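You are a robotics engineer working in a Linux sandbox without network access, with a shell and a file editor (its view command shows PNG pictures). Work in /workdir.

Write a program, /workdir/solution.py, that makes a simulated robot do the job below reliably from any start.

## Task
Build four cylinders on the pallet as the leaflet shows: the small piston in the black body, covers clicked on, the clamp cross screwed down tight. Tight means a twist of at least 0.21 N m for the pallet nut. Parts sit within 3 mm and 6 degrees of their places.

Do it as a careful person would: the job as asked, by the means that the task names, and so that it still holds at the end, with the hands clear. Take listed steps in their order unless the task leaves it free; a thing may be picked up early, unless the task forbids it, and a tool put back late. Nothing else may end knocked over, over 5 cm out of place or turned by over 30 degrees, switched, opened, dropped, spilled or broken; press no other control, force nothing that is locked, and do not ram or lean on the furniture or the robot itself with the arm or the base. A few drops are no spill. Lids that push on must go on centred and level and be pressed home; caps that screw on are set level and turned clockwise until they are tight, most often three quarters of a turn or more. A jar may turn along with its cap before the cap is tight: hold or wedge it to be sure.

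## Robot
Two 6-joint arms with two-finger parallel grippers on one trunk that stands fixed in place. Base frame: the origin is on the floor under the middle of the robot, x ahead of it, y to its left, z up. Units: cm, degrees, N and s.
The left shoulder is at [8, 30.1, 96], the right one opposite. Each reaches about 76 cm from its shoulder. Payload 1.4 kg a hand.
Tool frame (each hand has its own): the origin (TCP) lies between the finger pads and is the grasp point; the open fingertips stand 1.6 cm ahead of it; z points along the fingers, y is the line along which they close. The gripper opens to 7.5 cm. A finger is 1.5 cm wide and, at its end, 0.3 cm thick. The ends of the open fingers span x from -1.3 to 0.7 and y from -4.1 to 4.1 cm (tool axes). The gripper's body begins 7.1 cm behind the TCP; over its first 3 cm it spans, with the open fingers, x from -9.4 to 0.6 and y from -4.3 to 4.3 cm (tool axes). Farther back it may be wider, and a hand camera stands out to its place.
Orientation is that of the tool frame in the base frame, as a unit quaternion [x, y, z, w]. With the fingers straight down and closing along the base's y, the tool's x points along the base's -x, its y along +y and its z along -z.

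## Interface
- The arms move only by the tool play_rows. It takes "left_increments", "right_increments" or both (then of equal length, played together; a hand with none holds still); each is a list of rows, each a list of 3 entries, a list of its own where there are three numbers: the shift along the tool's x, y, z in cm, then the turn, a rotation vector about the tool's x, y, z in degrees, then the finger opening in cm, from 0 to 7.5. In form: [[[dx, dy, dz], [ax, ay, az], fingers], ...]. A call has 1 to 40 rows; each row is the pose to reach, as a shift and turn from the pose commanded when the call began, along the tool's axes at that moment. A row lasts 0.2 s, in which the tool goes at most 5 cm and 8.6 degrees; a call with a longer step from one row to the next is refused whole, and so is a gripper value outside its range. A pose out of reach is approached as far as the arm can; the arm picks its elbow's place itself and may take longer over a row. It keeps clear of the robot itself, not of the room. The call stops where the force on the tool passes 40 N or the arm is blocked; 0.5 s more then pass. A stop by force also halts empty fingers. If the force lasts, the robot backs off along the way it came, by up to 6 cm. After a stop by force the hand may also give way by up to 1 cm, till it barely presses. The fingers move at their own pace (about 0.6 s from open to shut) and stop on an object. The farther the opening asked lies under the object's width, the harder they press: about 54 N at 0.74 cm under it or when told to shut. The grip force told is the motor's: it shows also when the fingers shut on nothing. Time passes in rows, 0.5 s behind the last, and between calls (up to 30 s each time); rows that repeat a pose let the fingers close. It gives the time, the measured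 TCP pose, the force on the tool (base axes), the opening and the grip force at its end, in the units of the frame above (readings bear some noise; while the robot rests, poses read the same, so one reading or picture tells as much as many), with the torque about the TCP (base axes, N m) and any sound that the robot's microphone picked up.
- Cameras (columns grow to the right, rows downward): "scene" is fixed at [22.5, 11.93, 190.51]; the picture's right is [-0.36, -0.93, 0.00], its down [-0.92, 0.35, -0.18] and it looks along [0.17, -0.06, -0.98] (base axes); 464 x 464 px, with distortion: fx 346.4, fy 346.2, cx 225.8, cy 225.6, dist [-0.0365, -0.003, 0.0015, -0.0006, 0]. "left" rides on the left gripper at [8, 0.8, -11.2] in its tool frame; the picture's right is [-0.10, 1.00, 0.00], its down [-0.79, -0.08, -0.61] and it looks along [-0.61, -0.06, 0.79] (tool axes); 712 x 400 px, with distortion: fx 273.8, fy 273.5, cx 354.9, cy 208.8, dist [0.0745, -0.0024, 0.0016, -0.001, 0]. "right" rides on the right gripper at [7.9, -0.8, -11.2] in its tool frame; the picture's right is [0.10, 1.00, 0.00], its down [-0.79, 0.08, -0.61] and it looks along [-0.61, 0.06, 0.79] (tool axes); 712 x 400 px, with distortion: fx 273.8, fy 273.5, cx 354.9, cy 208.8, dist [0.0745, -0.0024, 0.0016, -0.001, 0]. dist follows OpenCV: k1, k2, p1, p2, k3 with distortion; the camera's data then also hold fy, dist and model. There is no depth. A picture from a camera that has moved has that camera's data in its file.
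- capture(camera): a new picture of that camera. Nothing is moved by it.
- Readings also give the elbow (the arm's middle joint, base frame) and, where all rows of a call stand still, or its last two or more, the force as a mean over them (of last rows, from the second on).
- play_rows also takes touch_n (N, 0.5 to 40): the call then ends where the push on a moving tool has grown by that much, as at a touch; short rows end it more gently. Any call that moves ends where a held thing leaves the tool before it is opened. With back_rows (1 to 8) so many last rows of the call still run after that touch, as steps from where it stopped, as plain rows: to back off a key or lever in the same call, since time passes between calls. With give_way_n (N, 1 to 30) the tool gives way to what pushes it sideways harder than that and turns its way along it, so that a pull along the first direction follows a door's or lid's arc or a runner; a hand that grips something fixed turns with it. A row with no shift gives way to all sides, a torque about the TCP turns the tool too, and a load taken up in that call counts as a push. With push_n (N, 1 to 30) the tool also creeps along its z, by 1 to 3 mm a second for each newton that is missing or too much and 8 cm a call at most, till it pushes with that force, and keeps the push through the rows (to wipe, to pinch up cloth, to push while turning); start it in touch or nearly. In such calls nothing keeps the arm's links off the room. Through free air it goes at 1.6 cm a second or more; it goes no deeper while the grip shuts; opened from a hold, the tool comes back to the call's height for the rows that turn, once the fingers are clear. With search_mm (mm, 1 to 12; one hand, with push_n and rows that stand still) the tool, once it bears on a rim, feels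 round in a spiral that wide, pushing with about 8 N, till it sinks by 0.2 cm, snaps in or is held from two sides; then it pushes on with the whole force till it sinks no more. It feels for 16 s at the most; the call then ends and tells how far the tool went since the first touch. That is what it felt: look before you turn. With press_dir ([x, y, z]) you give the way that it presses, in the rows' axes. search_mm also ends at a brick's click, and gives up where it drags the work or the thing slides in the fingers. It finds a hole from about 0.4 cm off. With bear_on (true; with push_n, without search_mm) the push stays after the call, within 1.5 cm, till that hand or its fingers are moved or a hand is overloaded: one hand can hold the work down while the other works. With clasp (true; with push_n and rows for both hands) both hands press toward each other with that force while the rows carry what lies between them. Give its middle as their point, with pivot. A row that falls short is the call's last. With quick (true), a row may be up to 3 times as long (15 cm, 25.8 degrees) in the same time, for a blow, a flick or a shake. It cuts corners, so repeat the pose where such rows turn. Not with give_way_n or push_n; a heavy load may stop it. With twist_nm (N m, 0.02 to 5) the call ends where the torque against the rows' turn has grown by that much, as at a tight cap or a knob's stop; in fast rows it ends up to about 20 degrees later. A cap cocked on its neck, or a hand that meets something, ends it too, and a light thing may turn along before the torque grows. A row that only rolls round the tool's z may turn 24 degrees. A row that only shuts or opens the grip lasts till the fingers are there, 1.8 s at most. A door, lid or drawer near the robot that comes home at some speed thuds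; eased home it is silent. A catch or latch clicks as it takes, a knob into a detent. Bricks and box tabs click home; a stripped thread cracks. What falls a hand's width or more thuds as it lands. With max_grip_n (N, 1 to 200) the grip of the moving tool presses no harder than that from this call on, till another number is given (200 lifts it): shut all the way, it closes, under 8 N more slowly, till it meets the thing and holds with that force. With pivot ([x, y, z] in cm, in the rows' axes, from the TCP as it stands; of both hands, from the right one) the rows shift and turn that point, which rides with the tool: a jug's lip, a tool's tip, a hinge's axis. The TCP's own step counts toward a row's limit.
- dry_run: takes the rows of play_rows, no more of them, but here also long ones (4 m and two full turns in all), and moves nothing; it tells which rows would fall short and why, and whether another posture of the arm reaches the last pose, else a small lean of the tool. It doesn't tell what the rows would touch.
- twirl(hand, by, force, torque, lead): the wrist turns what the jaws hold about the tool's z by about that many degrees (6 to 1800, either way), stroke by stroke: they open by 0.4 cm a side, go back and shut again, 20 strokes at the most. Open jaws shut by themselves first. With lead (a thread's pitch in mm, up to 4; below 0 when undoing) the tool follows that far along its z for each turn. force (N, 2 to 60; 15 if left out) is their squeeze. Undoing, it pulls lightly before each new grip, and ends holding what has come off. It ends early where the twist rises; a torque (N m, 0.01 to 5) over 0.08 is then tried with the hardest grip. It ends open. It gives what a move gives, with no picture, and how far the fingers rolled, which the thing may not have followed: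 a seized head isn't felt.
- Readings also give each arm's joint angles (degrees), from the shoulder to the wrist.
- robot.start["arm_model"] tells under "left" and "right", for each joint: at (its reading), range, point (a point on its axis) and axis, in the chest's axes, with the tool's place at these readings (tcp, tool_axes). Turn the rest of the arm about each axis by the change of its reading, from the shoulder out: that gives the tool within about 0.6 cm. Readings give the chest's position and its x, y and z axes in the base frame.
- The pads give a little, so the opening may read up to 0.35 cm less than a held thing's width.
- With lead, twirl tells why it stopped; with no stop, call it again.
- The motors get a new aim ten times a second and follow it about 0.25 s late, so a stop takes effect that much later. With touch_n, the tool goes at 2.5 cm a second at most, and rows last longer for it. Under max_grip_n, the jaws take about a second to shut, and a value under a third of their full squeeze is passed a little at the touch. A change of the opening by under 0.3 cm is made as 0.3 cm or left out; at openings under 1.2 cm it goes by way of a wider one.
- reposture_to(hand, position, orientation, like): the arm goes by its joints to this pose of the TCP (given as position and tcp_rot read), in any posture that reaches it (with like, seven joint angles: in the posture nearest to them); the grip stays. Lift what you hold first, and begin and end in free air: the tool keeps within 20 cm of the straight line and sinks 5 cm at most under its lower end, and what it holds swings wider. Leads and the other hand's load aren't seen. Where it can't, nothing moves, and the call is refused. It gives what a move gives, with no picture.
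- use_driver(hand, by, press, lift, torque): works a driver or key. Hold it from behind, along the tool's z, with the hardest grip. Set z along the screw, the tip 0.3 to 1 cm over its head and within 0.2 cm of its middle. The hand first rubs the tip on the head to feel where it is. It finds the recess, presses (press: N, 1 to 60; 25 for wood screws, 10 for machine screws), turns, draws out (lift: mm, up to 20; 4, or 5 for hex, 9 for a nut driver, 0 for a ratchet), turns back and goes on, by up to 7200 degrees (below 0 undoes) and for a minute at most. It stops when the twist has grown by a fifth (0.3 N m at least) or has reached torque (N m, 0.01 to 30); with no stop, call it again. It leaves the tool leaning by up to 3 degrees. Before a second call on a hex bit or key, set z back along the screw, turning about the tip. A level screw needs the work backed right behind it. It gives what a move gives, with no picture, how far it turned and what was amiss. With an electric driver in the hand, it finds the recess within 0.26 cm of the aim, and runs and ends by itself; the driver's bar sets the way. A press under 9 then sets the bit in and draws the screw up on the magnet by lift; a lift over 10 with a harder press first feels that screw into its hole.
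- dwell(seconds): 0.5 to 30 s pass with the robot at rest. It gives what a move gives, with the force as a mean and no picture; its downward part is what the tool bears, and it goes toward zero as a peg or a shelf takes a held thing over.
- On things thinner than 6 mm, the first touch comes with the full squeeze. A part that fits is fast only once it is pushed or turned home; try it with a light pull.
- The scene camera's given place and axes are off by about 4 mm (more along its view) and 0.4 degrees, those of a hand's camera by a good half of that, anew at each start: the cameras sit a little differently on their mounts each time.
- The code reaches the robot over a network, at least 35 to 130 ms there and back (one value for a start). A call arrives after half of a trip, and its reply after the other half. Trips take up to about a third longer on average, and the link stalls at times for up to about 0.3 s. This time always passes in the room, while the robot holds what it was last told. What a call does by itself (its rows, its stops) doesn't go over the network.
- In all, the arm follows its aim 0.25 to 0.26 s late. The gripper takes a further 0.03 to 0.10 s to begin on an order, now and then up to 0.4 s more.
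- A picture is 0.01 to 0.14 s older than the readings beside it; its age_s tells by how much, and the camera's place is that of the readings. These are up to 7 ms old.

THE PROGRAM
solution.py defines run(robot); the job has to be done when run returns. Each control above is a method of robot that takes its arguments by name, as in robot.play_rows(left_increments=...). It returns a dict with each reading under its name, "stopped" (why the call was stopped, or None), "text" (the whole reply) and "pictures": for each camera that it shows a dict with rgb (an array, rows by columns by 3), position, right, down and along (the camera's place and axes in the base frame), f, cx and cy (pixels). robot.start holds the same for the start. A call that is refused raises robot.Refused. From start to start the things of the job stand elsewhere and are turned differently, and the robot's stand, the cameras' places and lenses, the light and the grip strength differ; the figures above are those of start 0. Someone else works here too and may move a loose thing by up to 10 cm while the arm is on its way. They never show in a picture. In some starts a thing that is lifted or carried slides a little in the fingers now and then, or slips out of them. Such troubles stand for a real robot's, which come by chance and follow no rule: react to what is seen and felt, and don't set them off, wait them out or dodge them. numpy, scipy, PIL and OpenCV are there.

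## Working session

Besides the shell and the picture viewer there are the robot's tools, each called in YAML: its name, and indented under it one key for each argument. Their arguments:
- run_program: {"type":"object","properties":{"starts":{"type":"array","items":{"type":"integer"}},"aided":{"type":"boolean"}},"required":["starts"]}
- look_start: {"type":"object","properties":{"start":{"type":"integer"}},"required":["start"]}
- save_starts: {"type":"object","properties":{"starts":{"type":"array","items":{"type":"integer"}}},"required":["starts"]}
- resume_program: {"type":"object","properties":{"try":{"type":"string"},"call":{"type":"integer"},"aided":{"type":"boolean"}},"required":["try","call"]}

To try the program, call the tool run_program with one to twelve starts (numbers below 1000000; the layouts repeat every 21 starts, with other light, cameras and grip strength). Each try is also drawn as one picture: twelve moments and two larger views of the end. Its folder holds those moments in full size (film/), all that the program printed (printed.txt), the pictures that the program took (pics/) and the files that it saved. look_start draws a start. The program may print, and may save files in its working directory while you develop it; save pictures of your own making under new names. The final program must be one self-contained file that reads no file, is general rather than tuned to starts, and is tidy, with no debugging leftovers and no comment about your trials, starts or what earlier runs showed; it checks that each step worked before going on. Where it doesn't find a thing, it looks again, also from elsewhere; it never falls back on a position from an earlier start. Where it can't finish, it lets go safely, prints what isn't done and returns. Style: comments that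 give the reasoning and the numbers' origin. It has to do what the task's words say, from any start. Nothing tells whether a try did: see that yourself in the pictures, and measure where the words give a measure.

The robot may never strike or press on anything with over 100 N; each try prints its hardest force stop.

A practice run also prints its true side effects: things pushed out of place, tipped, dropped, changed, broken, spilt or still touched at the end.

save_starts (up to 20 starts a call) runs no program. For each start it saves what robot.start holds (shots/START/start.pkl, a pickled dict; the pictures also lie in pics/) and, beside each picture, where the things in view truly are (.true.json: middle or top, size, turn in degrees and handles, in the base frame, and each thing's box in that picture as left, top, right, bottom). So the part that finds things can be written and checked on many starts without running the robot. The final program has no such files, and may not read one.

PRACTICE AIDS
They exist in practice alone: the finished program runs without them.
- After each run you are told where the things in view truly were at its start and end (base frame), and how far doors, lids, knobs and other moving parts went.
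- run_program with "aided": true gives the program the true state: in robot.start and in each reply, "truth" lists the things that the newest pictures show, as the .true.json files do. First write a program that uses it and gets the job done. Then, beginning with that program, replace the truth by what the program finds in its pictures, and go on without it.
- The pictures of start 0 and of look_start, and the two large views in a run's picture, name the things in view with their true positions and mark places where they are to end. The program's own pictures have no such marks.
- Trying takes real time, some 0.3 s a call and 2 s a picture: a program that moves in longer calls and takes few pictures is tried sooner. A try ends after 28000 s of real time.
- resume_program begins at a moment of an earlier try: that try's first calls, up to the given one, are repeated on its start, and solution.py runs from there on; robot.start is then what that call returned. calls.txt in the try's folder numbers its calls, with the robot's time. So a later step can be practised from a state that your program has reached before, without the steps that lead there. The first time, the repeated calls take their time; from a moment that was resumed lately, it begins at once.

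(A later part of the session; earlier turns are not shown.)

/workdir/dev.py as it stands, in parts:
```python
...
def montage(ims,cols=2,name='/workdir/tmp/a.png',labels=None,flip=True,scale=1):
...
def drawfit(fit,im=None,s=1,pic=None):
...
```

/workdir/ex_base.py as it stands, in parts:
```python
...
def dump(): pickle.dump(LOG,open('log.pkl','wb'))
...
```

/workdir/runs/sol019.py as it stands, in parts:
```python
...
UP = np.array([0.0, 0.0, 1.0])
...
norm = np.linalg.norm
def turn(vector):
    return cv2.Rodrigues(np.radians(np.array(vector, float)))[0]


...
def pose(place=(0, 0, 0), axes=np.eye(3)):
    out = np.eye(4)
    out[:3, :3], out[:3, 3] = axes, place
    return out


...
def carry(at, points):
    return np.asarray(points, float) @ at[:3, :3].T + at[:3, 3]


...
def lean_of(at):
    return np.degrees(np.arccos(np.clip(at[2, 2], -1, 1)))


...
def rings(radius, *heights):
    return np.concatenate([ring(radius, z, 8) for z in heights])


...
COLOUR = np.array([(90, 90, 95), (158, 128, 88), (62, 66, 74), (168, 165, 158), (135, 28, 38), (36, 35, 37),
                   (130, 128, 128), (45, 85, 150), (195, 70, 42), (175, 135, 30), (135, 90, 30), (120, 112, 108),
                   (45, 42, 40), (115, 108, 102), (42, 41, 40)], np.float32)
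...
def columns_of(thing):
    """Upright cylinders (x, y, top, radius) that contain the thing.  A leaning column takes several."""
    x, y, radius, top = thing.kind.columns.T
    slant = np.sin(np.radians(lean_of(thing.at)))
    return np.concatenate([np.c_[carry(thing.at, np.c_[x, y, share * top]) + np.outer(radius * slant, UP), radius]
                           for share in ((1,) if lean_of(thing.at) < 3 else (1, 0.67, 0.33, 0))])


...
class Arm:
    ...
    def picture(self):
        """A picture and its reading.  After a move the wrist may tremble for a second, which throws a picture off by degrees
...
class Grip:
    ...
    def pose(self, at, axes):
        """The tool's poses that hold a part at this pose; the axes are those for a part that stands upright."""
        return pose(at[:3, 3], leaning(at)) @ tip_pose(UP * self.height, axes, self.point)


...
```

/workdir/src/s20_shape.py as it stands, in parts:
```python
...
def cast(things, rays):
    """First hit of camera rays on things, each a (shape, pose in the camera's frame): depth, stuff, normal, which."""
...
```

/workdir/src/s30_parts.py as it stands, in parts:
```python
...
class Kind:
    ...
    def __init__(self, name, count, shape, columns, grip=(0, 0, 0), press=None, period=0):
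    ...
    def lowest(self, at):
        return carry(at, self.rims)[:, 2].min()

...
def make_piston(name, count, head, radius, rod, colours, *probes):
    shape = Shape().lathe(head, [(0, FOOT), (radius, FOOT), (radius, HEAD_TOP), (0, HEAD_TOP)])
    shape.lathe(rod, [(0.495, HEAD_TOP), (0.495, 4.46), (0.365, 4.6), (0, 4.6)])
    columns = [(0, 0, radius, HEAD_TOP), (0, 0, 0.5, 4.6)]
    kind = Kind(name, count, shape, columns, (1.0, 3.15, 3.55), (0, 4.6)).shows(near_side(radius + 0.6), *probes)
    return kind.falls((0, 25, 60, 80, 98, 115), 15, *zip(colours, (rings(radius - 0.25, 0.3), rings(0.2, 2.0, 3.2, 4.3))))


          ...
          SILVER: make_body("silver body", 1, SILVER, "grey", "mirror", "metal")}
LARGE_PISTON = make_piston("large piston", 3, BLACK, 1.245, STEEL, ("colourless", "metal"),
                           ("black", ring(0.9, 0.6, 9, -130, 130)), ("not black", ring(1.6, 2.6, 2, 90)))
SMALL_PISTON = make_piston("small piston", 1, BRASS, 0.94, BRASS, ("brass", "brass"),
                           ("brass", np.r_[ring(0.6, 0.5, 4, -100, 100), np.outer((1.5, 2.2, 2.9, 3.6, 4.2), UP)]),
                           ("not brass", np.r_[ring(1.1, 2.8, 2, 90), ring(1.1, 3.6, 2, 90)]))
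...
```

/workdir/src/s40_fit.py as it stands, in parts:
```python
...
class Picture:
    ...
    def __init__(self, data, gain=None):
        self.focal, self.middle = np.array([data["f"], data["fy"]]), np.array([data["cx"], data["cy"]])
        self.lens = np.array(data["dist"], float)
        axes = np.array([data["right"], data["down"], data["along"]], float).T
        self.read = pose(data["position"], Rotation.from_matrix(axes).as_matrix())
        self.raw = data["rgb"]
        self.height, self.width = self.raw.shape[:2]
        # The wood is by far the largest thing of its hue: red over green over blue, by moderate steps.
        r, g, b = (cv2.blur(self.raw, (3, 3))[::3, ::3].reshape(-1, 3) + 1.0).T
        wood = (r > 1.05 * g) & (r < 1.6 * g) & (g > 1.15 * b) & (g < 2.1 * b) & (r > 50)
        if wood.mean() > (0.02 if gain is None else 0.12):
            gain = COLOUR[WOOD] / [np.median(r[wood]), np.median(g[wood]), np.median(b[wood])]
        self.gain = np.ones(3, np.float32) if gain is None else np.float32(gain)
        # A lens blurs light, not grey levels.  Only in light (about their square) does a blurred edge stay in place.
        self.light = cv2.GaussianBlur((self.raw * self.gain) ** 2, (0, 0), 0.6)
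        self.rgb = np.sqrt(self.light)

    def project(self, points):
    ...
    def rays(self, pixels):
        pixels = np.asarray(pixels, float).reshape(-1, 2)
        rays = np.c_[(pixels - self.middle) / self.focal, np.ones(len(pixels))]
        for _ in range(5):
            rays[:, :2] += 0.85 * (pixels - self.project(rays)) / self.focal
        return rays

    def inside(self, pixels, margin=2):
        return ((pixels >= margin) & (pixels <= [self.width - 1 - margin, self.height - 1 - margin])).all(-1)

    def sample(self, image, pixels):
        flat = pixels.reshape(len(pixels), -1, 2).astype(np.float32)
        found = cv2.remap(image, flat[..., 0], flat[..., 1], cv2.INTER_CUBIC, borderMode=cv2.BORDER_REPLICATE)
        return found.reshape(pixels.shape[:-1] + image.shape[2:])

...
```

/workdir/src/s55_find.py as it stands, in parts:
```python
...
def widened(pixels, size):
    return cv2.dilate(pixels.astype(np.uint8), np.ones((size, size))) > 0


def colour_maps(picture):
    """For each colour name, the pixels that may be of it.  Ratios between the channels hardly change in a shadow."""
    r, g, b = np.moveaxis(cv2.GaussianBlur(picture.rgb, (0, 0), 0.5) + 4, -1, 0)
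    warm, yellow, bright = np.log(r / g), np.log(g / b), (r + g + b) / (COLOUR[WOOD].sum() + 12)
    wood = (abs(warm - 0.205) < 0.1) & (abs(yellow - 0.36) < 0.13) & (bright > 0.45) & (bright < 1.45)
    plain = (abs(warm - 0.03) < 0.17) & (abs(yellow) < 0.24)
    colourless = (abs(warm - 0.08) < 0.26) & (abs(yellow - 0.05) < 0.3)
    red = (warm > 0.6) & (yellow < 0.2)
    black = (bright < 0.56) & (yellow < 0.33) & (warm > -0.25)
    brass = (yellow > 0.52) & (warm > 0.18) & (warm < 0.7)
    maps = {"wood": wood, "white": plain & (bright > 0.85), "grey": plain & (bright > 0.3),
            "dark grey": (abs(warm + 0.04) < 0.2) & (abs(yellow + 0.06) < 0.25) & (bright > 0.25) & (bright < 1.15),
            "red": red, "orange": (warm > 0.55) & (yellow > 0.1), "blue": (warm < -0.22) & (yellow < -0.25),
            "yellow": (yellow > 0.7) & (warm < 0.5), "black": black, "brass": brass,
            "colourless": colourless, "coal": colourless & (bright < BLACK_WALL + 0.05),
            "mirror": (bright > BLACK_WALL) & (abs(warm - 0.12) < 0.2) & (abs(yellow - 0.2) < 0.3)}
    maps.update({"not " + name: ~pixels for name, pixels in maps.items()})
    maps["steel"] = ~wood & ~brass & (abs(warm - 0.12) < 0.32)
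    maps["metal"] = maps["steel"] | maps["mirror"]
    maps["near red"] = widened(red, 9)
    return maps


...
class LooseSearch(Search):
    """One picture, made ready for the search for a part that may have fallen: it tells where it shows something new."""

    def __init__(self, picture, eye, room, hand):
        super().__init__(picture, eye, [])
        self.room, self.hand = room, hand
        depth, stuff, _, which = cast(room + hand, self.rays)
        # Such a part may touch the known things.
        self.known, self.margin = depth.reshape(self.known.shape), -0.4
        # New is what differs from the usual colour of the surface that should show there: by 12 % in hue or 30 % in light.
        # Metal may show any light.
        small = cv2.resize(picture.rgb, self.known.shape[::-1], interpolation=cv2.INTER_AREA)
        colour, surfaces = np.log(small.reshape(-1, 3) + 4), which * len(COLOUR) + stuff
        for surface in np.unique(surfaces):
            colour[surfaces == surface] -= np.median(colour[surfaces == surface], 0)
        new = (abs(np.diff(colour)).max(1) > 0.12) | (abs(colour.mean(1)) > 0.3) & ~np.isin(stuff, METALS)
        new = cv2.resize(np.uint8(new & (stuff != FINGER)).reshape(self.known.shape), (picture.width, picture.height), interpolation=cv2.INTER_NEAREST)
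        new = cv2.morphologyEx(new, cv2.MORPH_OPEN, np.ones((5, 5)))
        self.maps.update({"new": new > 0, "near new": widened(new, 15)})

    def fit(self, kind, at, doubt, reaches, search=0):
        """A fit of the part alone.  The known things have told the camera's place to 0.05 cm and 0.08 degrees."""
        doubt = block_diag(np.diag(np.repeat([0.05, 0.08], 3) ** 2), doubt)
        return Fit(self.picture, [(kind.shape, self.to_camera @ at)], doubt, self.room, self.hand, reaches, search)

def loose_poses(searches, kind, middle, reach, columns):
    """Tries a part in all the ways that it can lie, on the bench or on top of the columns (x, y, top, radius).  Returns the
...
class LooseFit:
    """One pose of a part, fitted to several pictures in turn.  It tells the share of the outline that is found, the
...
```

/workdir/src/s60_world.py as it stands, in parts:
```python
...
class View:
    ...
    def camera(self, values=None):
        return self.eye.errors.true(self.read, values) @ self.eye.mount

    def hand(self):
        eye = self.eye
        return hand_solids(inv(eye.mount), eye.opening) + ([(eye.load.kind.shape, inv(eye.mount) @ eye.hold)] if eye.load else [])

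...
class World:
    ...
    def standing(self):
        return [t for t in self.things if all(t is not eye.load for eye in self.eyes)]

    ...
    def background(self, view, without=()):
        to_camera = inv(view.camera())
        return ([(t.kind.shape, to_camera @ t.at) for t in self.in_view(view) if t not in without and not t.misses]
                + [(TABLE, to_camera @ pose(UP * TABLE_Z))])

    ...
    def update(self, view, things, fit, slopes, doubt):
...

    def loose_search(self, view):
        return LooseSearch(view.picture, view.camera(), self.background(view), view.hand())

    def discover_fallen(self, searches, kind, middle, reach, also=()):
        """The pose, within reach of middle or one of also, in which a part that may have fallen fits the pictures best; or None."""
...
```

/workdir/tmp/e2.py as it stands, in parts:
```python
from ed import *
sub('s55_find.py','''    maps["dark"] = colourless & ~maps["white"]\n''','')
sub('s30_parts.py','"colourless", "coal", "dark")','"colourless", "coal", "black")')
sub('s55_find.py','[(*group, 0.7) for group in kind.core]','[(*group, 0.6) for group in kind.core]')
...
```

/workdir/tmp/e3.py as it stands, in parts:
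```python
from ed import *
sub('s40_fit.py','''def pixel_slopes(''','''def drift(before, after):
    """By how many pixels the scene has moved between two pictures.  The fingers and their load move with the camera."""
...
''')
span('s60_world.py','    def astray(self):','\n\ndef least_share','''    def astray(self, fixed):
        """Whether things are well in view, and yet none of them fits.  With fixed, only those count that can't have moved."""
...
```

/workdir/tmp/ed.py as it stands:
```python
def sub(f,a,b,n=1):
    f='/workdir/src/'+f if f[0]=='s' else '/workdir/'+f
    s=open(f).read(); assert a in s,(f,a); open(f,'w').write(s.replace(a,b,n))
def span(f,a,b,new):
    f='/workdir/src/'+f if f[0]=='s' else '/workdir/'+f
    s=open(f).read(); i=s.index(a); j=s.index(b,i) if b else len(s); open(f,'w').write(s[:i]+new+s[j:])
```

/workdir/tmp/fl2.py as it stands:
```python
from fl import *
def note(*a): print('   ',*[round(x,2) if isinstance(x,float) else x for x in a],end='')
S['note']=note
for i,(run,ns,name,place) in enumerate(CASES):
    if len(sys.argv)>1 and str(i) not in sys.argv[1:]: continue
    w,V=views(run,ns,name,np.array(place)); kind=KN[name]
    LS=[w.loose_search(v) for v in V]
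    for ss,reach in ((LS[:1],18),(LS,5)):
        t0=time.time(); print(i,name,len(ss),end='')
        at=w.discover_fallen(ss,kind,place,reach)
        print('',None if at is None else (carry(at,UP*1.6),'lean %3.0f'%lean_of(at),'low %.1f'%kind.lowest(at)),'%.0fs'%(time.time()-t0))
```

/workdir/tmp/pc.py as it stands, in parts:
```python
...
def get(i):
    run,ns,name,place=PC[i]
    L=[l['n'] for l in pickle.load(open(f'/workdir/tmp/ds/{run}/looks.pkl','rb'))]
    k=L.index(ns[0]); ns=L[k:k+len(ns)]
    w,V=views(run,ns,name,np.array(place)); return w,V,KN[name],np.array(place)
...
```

View /workdir/tmp/a.png

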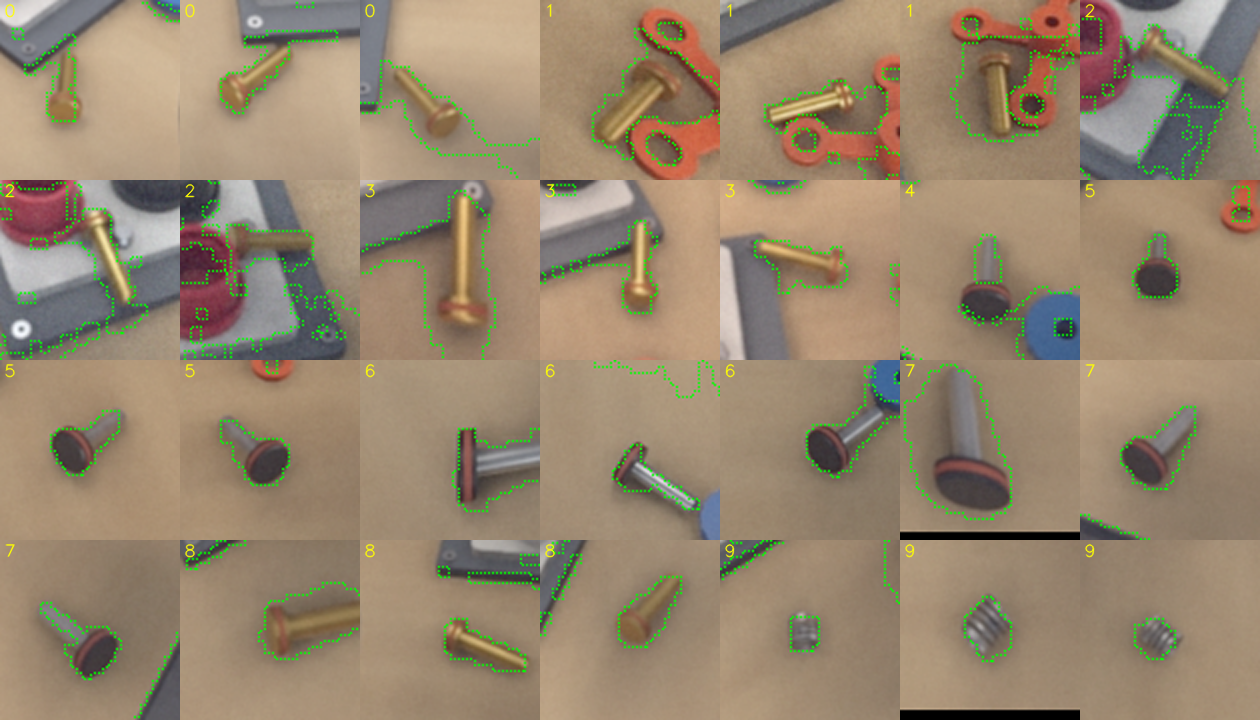

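```bash
cd /workdir/tmp; cat > pc2.py <<'EOF'
from pc import *
out={}
for i in map(int,sys.argv[1:]):
    w,V,kind,place=get(i); LS=[w.loose_search(v) for v in V]
    core=kind.core; kind.core=[('not wood' if 0 else 'new',p) for c,p in core]
    columns = np.concatenate([columns_of(t) for t in w.standing() if t.placed])
    t0=time.time(); P=loose_poses(LS,kind,place,4,columns); kind.core=core
    F=[LooseFit(LS,kind,at) for at in P[:150]]
    k=int(np.argmax([(f.share-.45)*f.count for f in F])); f=F[k]; out[i]=f.at
    print(i,len(P),'rank',k,'first good',[j for j,g in enumerate(F) if g.share>f.share-.06 and g.count>.8*f.count][:5],'%.2f %.0f'%(f.share,f.count),carry(f.at,UP*2.3),'lean %.0f low %.1f'%(lean_of(f.at),kind.lowest(f.at)),'%.0fs'%(time.time()-t0))
    for s in LS:
        r=[]
        for c,p in core:
            px=s.picture.project(carry(s.to_camera@f.at,p)); rgb=s.picture.sample(s.picture.rgb,px[:,None])[:,0]+4
            wm,ye,br=np.log(rgb[:,0]/rgb[:,1]),np.log(rgb[:,1]/rgb[:,2]),rgb.sum(1)/386
            u,v=np.rint(px).astype(int).T; ok=s.picture.inside(px)
            r.append('%s %.2f w%s y%s b%s'%(c,s.maps[c][v[ok],u[ok]].mean(),*[np.percentile(x,[10,90]).round(2) for x in (wm,ye,br)]))
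        print('    ',*r)
pickle.dump(out,open('pc_true_%s.pkl'%sys.argv[1],'wb'))
EOF
python pc2.py 0 1 2 3 4 > a.txt 2>&1 & python pc2.py 5 6 7 8 > b.txt 2>&1; wait; cat a.txt b.txt
```

```text
0 64 rank 2 first good [2, 3, 5, 14] 0.92 132 [45.08 -0.42 74.83] lean 97 low 74.1 5s
     brass 1.00 w[0.31 0.4 ] y[0.6  0.78] b[0.57 0.76] brass 1.00 w[0.27 0.29] y[0.59 0.66] b[0.64 0.73]
     brass 1.00 w[0.34 0.42] y[0.58 0.76] b[0.58 0.81] brass 1.00 w[0.24 0.32] y[0.61 0.74] b[0.65 0.94]
     brass 1.00 w[0.3 0.4] y[0.52 0.66] b[0.48 0.74] brass 1.00 w[0.26 0.3 ] y[0.61 0.65] b[0.59 0.78]
1 72 rank 30 first good [30] 0.64 136 [ 56.09 -19.16  75.17] lean 85 low 74.1 5s
     brass 0.62 w[0.22 0.34] y[0.35 0.71] b[0.59 1.02] brass 0.83 w[0.26 0.43] y[0.51 0.69] b[0.5  0.82]
     brass 0.25 w[0.16 0.22] y[0.36 0.59] b[0.87 1.16] brass 0.67 w[0.18 0.47] y[0.39 0.66] b[0.68 1.07]
     brass 0.50 w[0.19 0.31] y[0.32 0.62] b[0.52 0.84] brass 0.83 w[0.27 0.4 ] y[0.5  0.68] b[0.51 0.68]
2 262 rank 4 first good [4, 34, 37, 38] 0.68 129 [ 56.37 -10.87  76.28] lean 102 low 75.3 15s
     brass 0.25 w[0.39 0.55] y[0.2  0.55] b[0.38 0.69] brass 0.96 w[0.22 0.25] y[0.53 0.61] b[0.47 0.76]
     brass 0.38 w[0.24 0.52] y[0.32 0.69] b[0.43 0.78] brass 0.58 w[0.15 0.22] y[0.59 0.67] b[0.72 1.25]
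     brass 0.00 w[0.24 0.93] y[-0.   0.5] b[0.45 0.7 ] brass 0.96 w[0.23 0.27] y[0.55 0.59] b[0.49 0.62]
3 81 rank 1 first good [1] 0.67 121 [52.23 -9.42 74.67] lean 99 low 73.8 5s
     brass 0.25 w[0.26 0.56] y[0.36 0.55] b[0.46 0.6 ] brass 1.00 w[0.2  0.26] y[0.64 0.68] b[0.76 1.13]
     brass 0.88 w[0.29 0.42] y[0.5  0.61] b[0.54 0.89] brass 0.25 w[0.14 0.21] y[0.56 0.67] b[0.87 1.28]
     brass 0.25 w[0.35 0.55] y[0.44 0.54] b[0.53 0.76] brass 0.50 w[0.07 0.34] y[0.09 0.68] b[0.44 0.64]
Traceback (most recent call last):
  File "/workdir/tmp/pc2.py", line 9, in <module>
    k=int(np.argmax([(f.share-.45)*f.count for f in F])); f=F[k]; out[i]=f.at
                                                                         ^^^^
AttributeError: 'LooseFit' object has no attribute 'at'
5 27 rank 1 first good [0, 1, 6, 9] 0.96 126 [50.79 -5.93 75.  ] lean 102 low 74.1 2s
     colourless 0.75 w[0.15 0.35] y[0.01 0.08] b[0.31 0.42] metal 0.92 w[0.07 0.45] y[0.09 0.13] b[0.54 0.79]
     colourless 0.50 w[0.16 0.39] y[0.06 0.09] b[0.32 0.47] metal 1.00 w[0.08 0.18] y[0.08 0.14] b[0.69 0.81]
     colourless 0.75 w[0.13 0.44] y[-0.01  0.05] b[0.3  0.46] metal 1.00 w[0.06 0.1 ] y[0.07 0.12] b[0.68 0.82]
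6 44 rank 5 first good [5] 0.83 154 [39.54 -4.15 74.94] lean 102 low 74.0 4s
     colourless 0.00 w[0.55 0.65] y[0.13 0.18] b[0.5  0.64] metal 1.00 w[-0.01  0.03] y[0.04 0.07] b[0.84 1.1 ]
     colourless 0.12 w[0.31 0.59] y[0.09 0.17] b[0.4  0.66] metal 1.00 w[0.01 0.02] y[0.05 0.09] b[1.04 1.48]
     colourless 0.62 w[0.17 0.36] y[0.01 0.03] b[0.28 0.38] metal 1.00 w[0.   0.05] y[0.02 0.06] b[0.7  1.17]
7 56 rank 1 first good [0, 1, 23] 0.97 138 [35.79 22.41 74.91] lean 102 low 74.0 3s
     colourless 0.75 w[0.12 0.41] y[-0.06  0.08] b[0.29 0.35] metal 1.00 w[0.04 0.08] y[0.04 0.09] b[0.65 0.75]
     colourless 0.50 w[0.14 0.46] y[0.   0.05] b[0.3 0.4] metal 1.00 w[0.04 0.07] y[0.04 0.07] b[0.77 0.81]
     colourless 0.62 w[0.16 0.49] y[-0.01  0.04] b[0.25 0.33] metal 1.00 w[0.04 0.1 ] y[0.06 0.12] b[0.65 0.71]
8 63 rank 36 first good [36] 0.79 145 [44.33  8.27 74.75] lean 98 low 74.0 6s
     brass 0.38 w[0.31 0.56] y[0.43 0.6 ] b[0.51 0.64] brass 1.00 w[0.24 0.28] y[0.62 0.65] b[0.64 0.75]
     brass 0.62 w[0.36 0.56] y[0.4  0.57] b[0.46 0.96] brass 1.00 w[0.21 0.29] y[0.59 0.75] b[0.7 1.2]
     brass 0.62 w[0.36 0.39] y[0.47 0.63] b[0.48 0.55] brass 1.00 w[0.22 0.25] y[0.55 0.59] b[0.57 0.65]
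```

```bash
cd /workdir/tmp; cat > e1.py <<'EOF'
from ed import *
sub('s30_parts.py','(rings(radius - 0.25, 0.3), rings(0.2, 2.0, 3.2, 4.3))','(rings(radius - 0.1, 0.1, 0.6), rings(0.35, 1.5, 2.5, 3.5, 4.4))')
sub('s30_parts.py','("colourless", "metal"),','("not sandy", "metal"),')
sub('s30_parts.py','("brass", "brass"),','("brass or seal", "brass or seal"),')
sub('s55_find.py','''    maps["near red"]''','''    # A piston's head has a red seal round it, and lying brass has a pale highlight.
    maps["not sandy"] = yellow < 0.24
    maps["brass or seal"] = (yellow > 0.5) | (yellow > 0.25) & (warm > 0.36)
    maps["near red"]''')
EOF
python e1.py; cat > pc3.py <<'EOF'
from pc import *
for i in map(int,sys.argv[1:]):
    w,V,kind,place=get(i); LS=[w.loose_search(v) for v in V]
    for ss,reach in [([s],18) for s in LS]+[(LS,5)]:
        t0=time.time(); print(i,len(ss),end='')
        at=w.discover_fallen(ss,kind,place,reach)
        print('',None if at is None else (carry(at,UP*kind.height/2),'lean %3.0f'%lean_of(at),'yaw %.0f'%np.degrees(np.arctan2(at[1,2],at[0,2])),'low %.1f'%kind.lowest(at)),'%.0fs'%(time.time()-t0))
EOF
python pc3.py 0 1 2 3 4 > a.txt 2>&1 & python pc3.py 5 6 7 8 9 > b.txt 2>&1; wait; cat a.txt b.txt
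```

```text
0 1        loose 4 0.97 40.0 3.5 (array([44.95, -0.54, 75.03]), 'lean  99', 'yaw 38', 'low 74.2') 2s
0 1        loose 8 0.83 41.0 -1.5 (array([45.  , -0.95, 74.49]), 'lean  95', 'yaw 37', 'low 73.7') 2s
0 1        loose 7 1.0 45.0 0.5 (array([45.14, -0.41, 74.73]), 'lean  96', 'yaw 38', 'low 74.0') 2s
0 3        loose 1 0.91 132.0 6.5 (array([45.08, -0.42, 74.84]), 'lean  97', 'yaw 38', 'low 74.1') 1s
1 1        loose 2 0.67 33.0 7.5 (array([ 55.46, -19.26,  76.04]), 'lean  58', 'yaw 164', 'low 74.0') 2s
1 1        loose 1 0.78 27.0 0.75 (array([ 56.72, -24.68,  76.59]), 'lean  26', 'yaw -163', 'low 74.1') 2s
1 1        loose 7 0.73 41.0 2.5 (array([ 55.86, -18.88,  74.97]), 'lean  84', 'yaw -1', 'low 73.8') 2s
1 3 None 6s
2 1        loose 1 0.77 19.6 10.25 (array([55.58, -9.69, 77.88]), 'lean  24', 'yaw -161', 'low 75.4') 3s
2 1        loose 4 0.71 41.0 0.5 (array([ 56.03, -11.2 ,  76.26]), 'lean  75', 'yaw -99', 'low 74.7') 2s
2 1        loose 3 0.89 31.4 0.25 (array([ 56.71, -11.02,  75.83]), 'lean 103', 'yaw -91', 'low 74.9') 3s
2 3 None 2s
3 1        loose 1 0.69 49.0 2.25 (array([52.15, -9.57, 75.18]), 'lean  98', 'yaw 65', 'low 74.4') 2s
3 1        loose 2 0.91 32.0 -1.0 (array([ 51.56, -10.9 ,  76.26]), 'lean   7', 'yaw -123', 'low 73.9') 2s
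3 1        loose 5 0.83 41.0 0.0 (array([52.57, -9.48, 74.8 ]), 'lean  90', 'yaw 60', 'low 73.8') 3s
3 3        loose 1 0.66 120.0 7.25 (array([52.24, -9.45, 74.56]), 'lean 102', 'yaw 65', 'low 73.6') 1s
4 1 None 5s
4 1        loose 1 0.68 63.2 0.0 (array([ 31.14, -17.21,  76.46]), 'lean  78', 'yaw 0', 'low 74.8') 1s
5 1        loose 7 1.0 38.6 3.25 (array([50.82, -5.9 , 74.91]), 'lean 103', 'yaw 30', 'low 73.9') 3s
5 1        loose 7 0.96 43.8 2.0 (array([50.81, -5.84, 74.88]), 'lean 102', 'yaw 30', 'low 73.9') 3s
5 1        loose 9 0.92 44.6 3.0 (array([50.77, -5.94, 75.05]), 'lean 102', 'yaw 29', 'low 74.1') 4s
5 3        loose 6 0.96 126.2 1.25 (array([50.81, -5.92, 74.98]), 'lean 102', 'yaw 30', 'low 74.0') 4s
6 1        loose 1 0.77 31.8 -1.5 (array([54.91, -3.44, 77.97]), 'lean  60', 'yaw -147', 'low 75.8') 4s
6 1 None 5s
6 1 None 5s
6 3        loose 1 0.73 143.2 -3.0 (array([39.39, -4.29, 74.95]), 'lean 102', 'yaw -42', 'low 74.0') 4s
7 1        loose 4 0.98 48.2 -1.25 (array([35.81, 22.38, 74.81]), 'lean 102', 'yaw -16', 'low 73.9') 1s
7 1 None 4s
7 1 None 5s
7 3        loose 2 0.97 138.0 -4.5 (array([35.79, 22.41, 74.91]), 'lean 102', 'yaw -16', 'low 74.0') 3s
8 1        loose 3 0.92 51.0 5.0 (array([44.31,  8.31, 74.89]), 'lean  98', 'yaw -107', 'low 74.1') 2s
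8 1        loose 5 0.7 44.0 4.75 (array([43.55,  8.33, 74.91]), 'lean  79', 'yaw -119', 'low 73.6') 1s
8 1        loose 4 0.81 48.0 0.25 (array([44.05,  9.37, 76.32]), 'lean  32', 'yaw -153', 'low 73.9') 1s
8 3 None 1s
9 1        loose 9 0.88 10.4 1.25 (array([55.97,  2.36, 79.99]), 'lean   3', 'yaw 116', 'low 79.2') 2s
9 1        loose 5 0.85 15.6 3.75 (array([43.61,  3.47, 74.68]), 'lean  90', 'yaw -39', 'low 73.9') 2s
9 1        loose 5 0.82 12.4 -0.25 (array([57.64, -1.11, 79.92]), 'lean  87', 'yaw 171', 'low 79.1') 2s
9 3        loose 11 0.88 45.0 4.75 (array([43.57,  3.41, 74.82]), 'lean  87', 'yaw -38', 'low 74.0') 1s
```

```bash
cd /workdir/tmp; cat > pc4.py <<'EOF'
from pc import *
from scipy.optimize import minimize
def cover(s,kind,at,names):
    c=s.to_camera@at; px=s.picture.project(carry(c,kind.rims)); lo=np.floor(px.min(0)).astype(int).clip(0); hi=np.minimum(np.ceil(px.max(0)).astype(int)+1,[s.picture.width,s.picture.height])
    u,v=[a.ravel() for a in np.meshgrid(np.arange(lo[0],hi[0]),np.arange(lo[1],hi[1]))]
    if not len(u): return 0,0
    d=cast([(kind.shape,c)],s.picture.rays(np.c_[u,v]))[0]; ok=(d<1e3)&(s.known[v//3,u//3]>d-.4)
    m=np.any([s.maps[n][v,u] for n in names],0)&s.maps['new'][v,u]
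    k=(norm(c[:3,3])/s.picture.focal[0])**2
    return (ok&m).sum()*k,(ok&~m).sum()*k
ims=[]
INIT={1:((56.3,-18.9,74.9),98,170),2:((56.4,-10.9,76.3),102,-95),3:((52.3,-9.45,75.1),82,62),8:((44.33,8.27,74.75),98,-107),6:((39.54,-4.15,74.94),102,-42),4:((35.7,-16.6,74.9),102,0)}
for i in map(int,sys.argv[1:]):
    w,V,kind,place=get(i); LS=[w.loose_search(v) for v in V]; names={c for c,_ in kind.core}
    def P(x): return pose(x[:3],turn(UP*x[4]*15)@turn([0,x[3]*15,0]))@pose(-UP*2.3)
    def f(x): a,b=np.sum([cover(s,kind,P(x),names) for s in LS],0); return b-a
    p,l,y=INIT[i]; x0=np.r_[p,l/15,y/15]
    x=minimize(f,x0,method='Nelder-Mead',options=dict(initial_simplex=np.r_[[x0],x0+.4*np.eye(5)],maxfev=250)).x
    at=P(x); F=LooseFit(LS,kind,at,(.15,2.))
    print(i,x[:3],x[3:]*15,np.array([cover(s,kind,at,names) for s in LS]).ravel(),'%.2f %.0f'%(F.share,F.count))
    for s in LS:
        fit=s.fit(kind,at,np.diag(np.repeat([0.02, 0.3], 3) ** 2),(2,))
        im=(255*(s.picture.raw/255.)**.7).astype(np.uint8)
        u=s.picture.project(carry(s.to_camera@at,UP*2.3)).astype(int)*3
        m=np.any([s.maps[n] for n in names],0)&s.maps['new']; im2=im.copy(); im2[m]=(0,255,255)
        for I in (dev.drawfit(fit,im,3,s.picture),cv2.resize(im2,None,fx=3,fy=3)):
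            ims.append(np.pad(I,((300,300),(300,300),(0,0)))[u[1]+200:u[1]+400,u[0]+200:u[0]+400])
dev.montage(ims,6)
EOF
python pc4.py 1 2 3 8 6
```

```text
1 [ 56.05 -19.48  74.6 ] [111.33 162.24] [10.41  0.73  3.88  1.43  5.32  0.57] 0.55 119
2 [ 56.61 -10.73  75.83] [107.14 -86.89] [3.04 2.51 4.08 1.99 2.33 2.08] 0.59 108
3 [52.31 -9.25 75.27] [76.74 67.29] [6.5  1.3  4.31 0.97 4.54 1.01] 0.59 140
8 [44.34  8.27 74.66] [  97.48 -106.65] [6.06 1.19 4.95 0.69 3.9  1.28] 0.81 145
6 [39.52 -4.53 75.05] [ 85.73 -43.7 ] [10.66  0.19  5.66  1.55  6.29  0.06] 0.43 141
```

View /workdir/tmp/a.png

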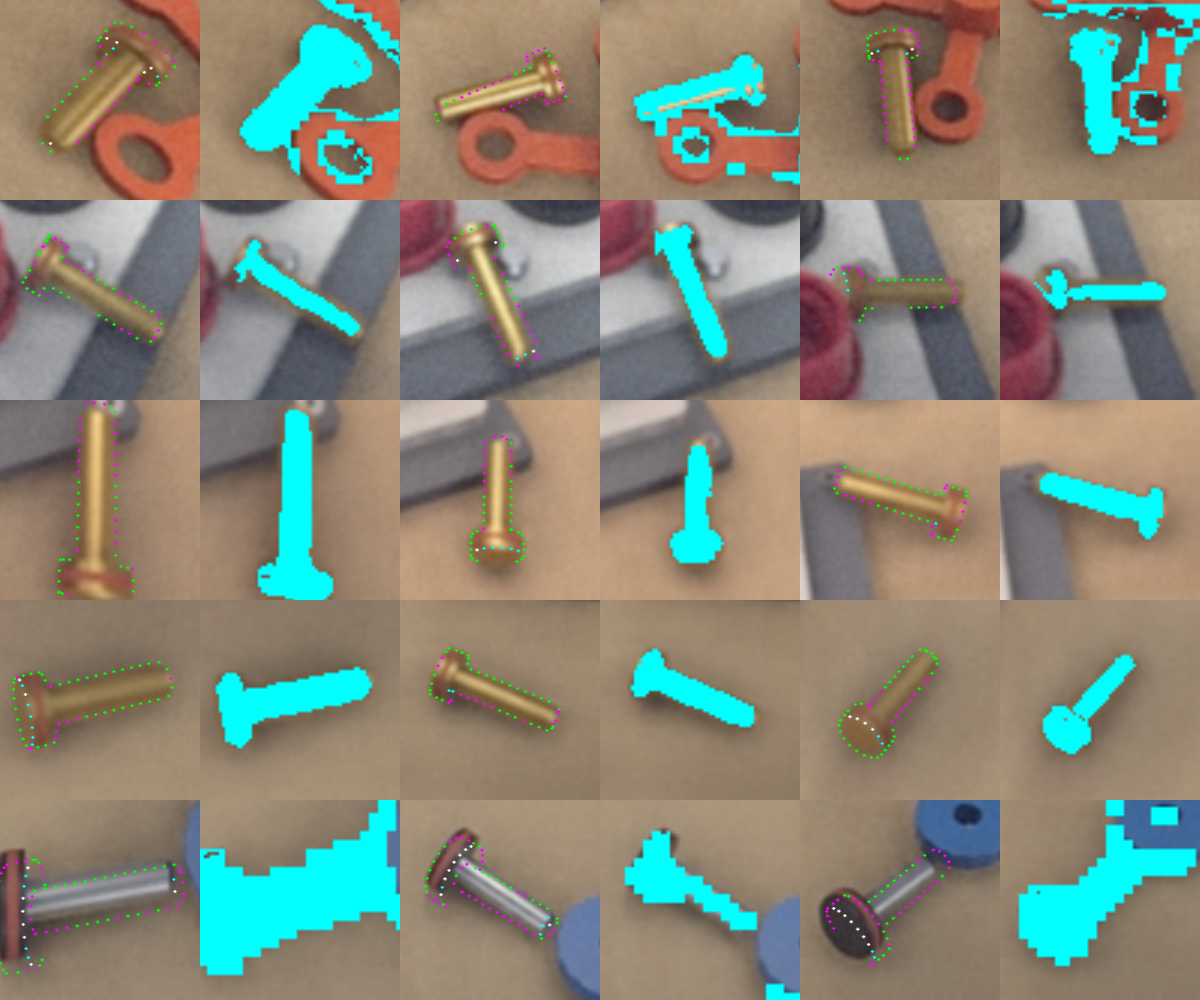

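```bash
cd /workdir/tmp; cat > e1.py <<'EOF'
from ed import *
sub('s30_parts.py','("not sandy", "metal"),','("black or seal", "metal"),')
sub('s55_find.py','''    maps["not sandy"] = yellow < 0.24
''','''    maps["black or seal"] = black | (yellow < 0.25) & (warm > 0.3)
''')
sub('s55_find.py','''    def __init__(self, picture, eye, room, hand):
        super().__init__(picture, eye, [])
''','''    def __init__(self, picture, eye, room, hand, kind):
        super().__init__(picture, eye, [])
''')
sub('s55_find.py','''        self.maps.update({"new": new > 0, "near new": widened(new, 15)})
''','''        self.maps.update({"new": new > 0, "near new": widened(new, 15)})
        if kind is SMALL_PISTON:
            # Lying brass is as bright as the wood in one place and as dark as its shadow in the next, so it is painted flat.
            self.picture = copy.copy(picture)
            self.picture.expose(np.where((self.maps["brass or seal"] & ~self.maps["orange"] & (new > 0))[..., None], 0.7 * COLOUR[BRASS], picture.raw * picture.gain))
''')
sub('s40_fit.py','''        # A lens blurs light, not grey levels.  Only in light (about their square) does a blurred edge stay in place.
        self.light = cv2.GaussianBlur((self.raw * self.gain) ** 2, (0, 0), 0.6)
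''','''        self.expose(self.raw * self.gain)

    def expose(self, rgb):
        """A lens blurs light, not grey levels.  Only in light (about their square) does a blurred edge stay in place."""
        self.light = cv2.GaussianBlur(rgb ** 2, (0, 0), 0.6)
''')
sub('s60_world.py','''    def loose_search(self, view):
        return LooseSearch(view.picture, view.camera(), self.background(view), view.hand())''','''    def loose_search(self, view, kind):
        return LooseSearch(view.picture, view.camera(), self.background(view), view.hand(), kind)''')
EOF
python e1.py; sed -i 's/w.loose_search(v)/w.loose_search(v,kind)/' pc.py pc2.py pc3.py pc4.py fl2.py; python pc3.py 0 1 2 3 8 > a.txt 2>&1 & python pc3.py 4 5 6 7 > b.txt 2>&1; wait; cat a.txt b.txt
```

```text
0 1        loose 5 1.0 40.0 1.25 (array([45.21, -0.32, 74.53]), 'lean 100', 'yaw 39', 'low 73.7') 2s
0 1        loose 12 0.98 45.0 -1.5 (array([45.1 , -0.29, 74.55]), 'lean  98', 'yaw 39', 'low 73.8') 2s
0 1        loose 8 1.0 39.0 -1.5 (array([45.39, -0.43, 74.31]), 'lean  97', 'yaw 38', 'low 73.6') 2s
0 3        loose 1 0.98 130.0 -2.25 (array([45.1 , -0.42, 74.74]), 'lean  98', 'yaw 38', 'low 73.9') 1s
1 1        loose 2 0.89 46.0 -2.25 (array([ 55.74, -19.34,  75.16]), 'lean  93', 'yaw 162', 'low 74.3') 3s
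1 1        loose 5 0.72 47.0 6.25 (array([ 55.67, -19.98,  75.81]), 'lean  77', 'yaw 174', 'low 74.4') 2s
1 1        loose 1 0.68 41.0 5.0 (array([ 54.69, -18.94,  76.31]), 'lean   4', 'yaw 176', 'low 74.0') 3s
1 3        loose 3 0.7 139.0 -2.0 (array([ 56.  , -19.45,  74.82]), 'lean  95', 'yaw 162', 'low 74.0') 6s
2 1        loose 1 0.81 19.4 4.25 (array([55.69, -9.6 , 77.74]), 'lean  25', 'yaw -159', 'low 75.3') 3s
2 1        loose 3 0.71 34.2 0.0 (array([ 56.58, -10.62,  75.73]), 'lean 115', 'yaw -85', 'low 74.4') 2s
2 1        loose 11 0.79 31.4 1.25 (array([ 56.7 , -10.99,  75.85]), 'lean 103', 'yaw -92', 'low 74.9') 3s
2 3 None 2s
3 1        loose 4 0.81 43.0 1.25 (array([52.23, -9.43, 74.55]), 'lean 102', 'yaw 65', 'low 73.6') 2s
3 1        loose 1 0.91 35.0 -0.25 (array([ 51.81, -10.34,  75.87]), 'lean   7', 'yaw 69', 'low 73.5') 2s
3 1        loose 6 0.88 48.6 0.0 (array([52.34, -9.35, 75.14]), 'lean  87', 'yaw 63', 'low 74.1') 3s
3 3        loose 1 0.79 138.2 -1.0 (array([52.32, -9.26, 75.19]), 'lean  80', 'yaw 66', 'low 73.9') 1s
8 1        loose 2 0.9 51.0 3.25 (array([44.2 ,  8.29, 75.15]), 'lean 110', 'yaw -103', 'low 73.9') 1s
8 1        loose 4 0.95 41.0 0.75 (array([44.51,  8.33, 74.48]), 'lean 100', 'yaw -107', 'low 73.6') 1s
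8 1        loose 6 0.82 45.0 -0.5 (array([44.3 ,  8.24, 74.56]), 'lean 102', 'yaw -106', 'low 73.6') 1s
8 3        loose 3 0.85 143.0 -0.75 (array([44.35,  8.27, 74.65]), 'lean 100', 'yaw -107', 'low 73.8') 1s
4 1 None 5s
4 1        loose 1 0.68 63.2 0.0 (array([ 31.14, -17.21,  76.46]), 'lean  78', 'yaw 0', 'low 74.8') 1s
5 1        loose 12 1.0 38.6 3.25 (array([50.82, -5.9 , 74.91]), 'lean 103', 'yaw 30', 'low 73.9') 3s
5 1        loose 7 0.96 43.8 2.0 (array([50.81, -5.84, 74.88]), 'lean 102', 'yaw 30', 'low 73.9') 3s
5 1        loose 12 0.95 44.6 4.0 (array([50.75, -5.94, 75.08]), 'lean 102', 'yaw 29', 'low 74.1') 3s
5 3        loose 7 0.96 126.2 1.25 (array([50.79, -5.93, 75.  ]), 'lean 102', 'yaw 30', 'low 74.1') 5s
6 1        loose 1 0.71 23.6 -2.0 (array([55.12,  0.27, 78.38]), 'lean  73', 'yaw 44', 'low 76.5') 3s
6 1 None 2s
6 1 None 4s
6 3        loose 2 0.81 141.4 -3.25 (array([39.55, -4.16, 74.96]), 'lean 101', 'yaw -40', 'low 74.0') 2s
7 1        loose 5 0.98 48.8 -1.25 (array([35.78, 22.44, 75.02]), 'lean 102', 'yaw -16', 'low 74.1') 1s
7 1 None 4s
7 1 None 4s
7 3        loose 2 0.97 138.0 -4.5 (array([35.79, 22.41, 74.91]), 'lean 102', 'yaw -16', 'low 74.0') 2s
```

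```bash
cd /workdir/tmp; cat > pc5.py <<'EOF'
from pc import *
ims=[]
for i,k,mid in ((4,0,(35.7,-16.6)),(7,1,(35.8,22.4)),(6,1,(39.5,-4.2)),(2,0,(56.6,-10.8)),(9,0,(43.6,3.4))):
    w,V,kind,place=get(i); s=w.loose_search(V[k],kind)
    columns = np.concatenate([columns_of(t) for t in w.standing() if t.placed])
    P=loose_poses([s],kind,place,18,columns); M=np.array([carry(at,UP*kind.height/2) for at in P])
    near=np.flatnonzero(norm(M[:,:2]-mid,axis=1)<2.5)
    print(i,len(P),[(int(j),int(lean_of(P[j])),int(np.degrees(np.arctan2(P[j][1,2],P[j][0,2]))),round(LooseFit([s],kind,P[j]).share,2)) for j in near[:12]])
    im=(255*(s.picture.raw/255.)**.7).astype(np.uint8); m=s.maps['new']; im[m]=im[m]*.6+np.array([0,100,0])
    for u in s.picture.project(carry(s.to_camera,M[:55])): cv2.circle(im,tuple(u.astype(int).tolist()),2,(255,0,255),-1)
    ims.append(im)
dev.montage(ims,2,scale=.85)
EOF
python pc5.py
```

```text
4 24 []
7 24 []
6 28 []
2 25 [(11, 25, -165, np.float64(0.81))]
9 46 []
```

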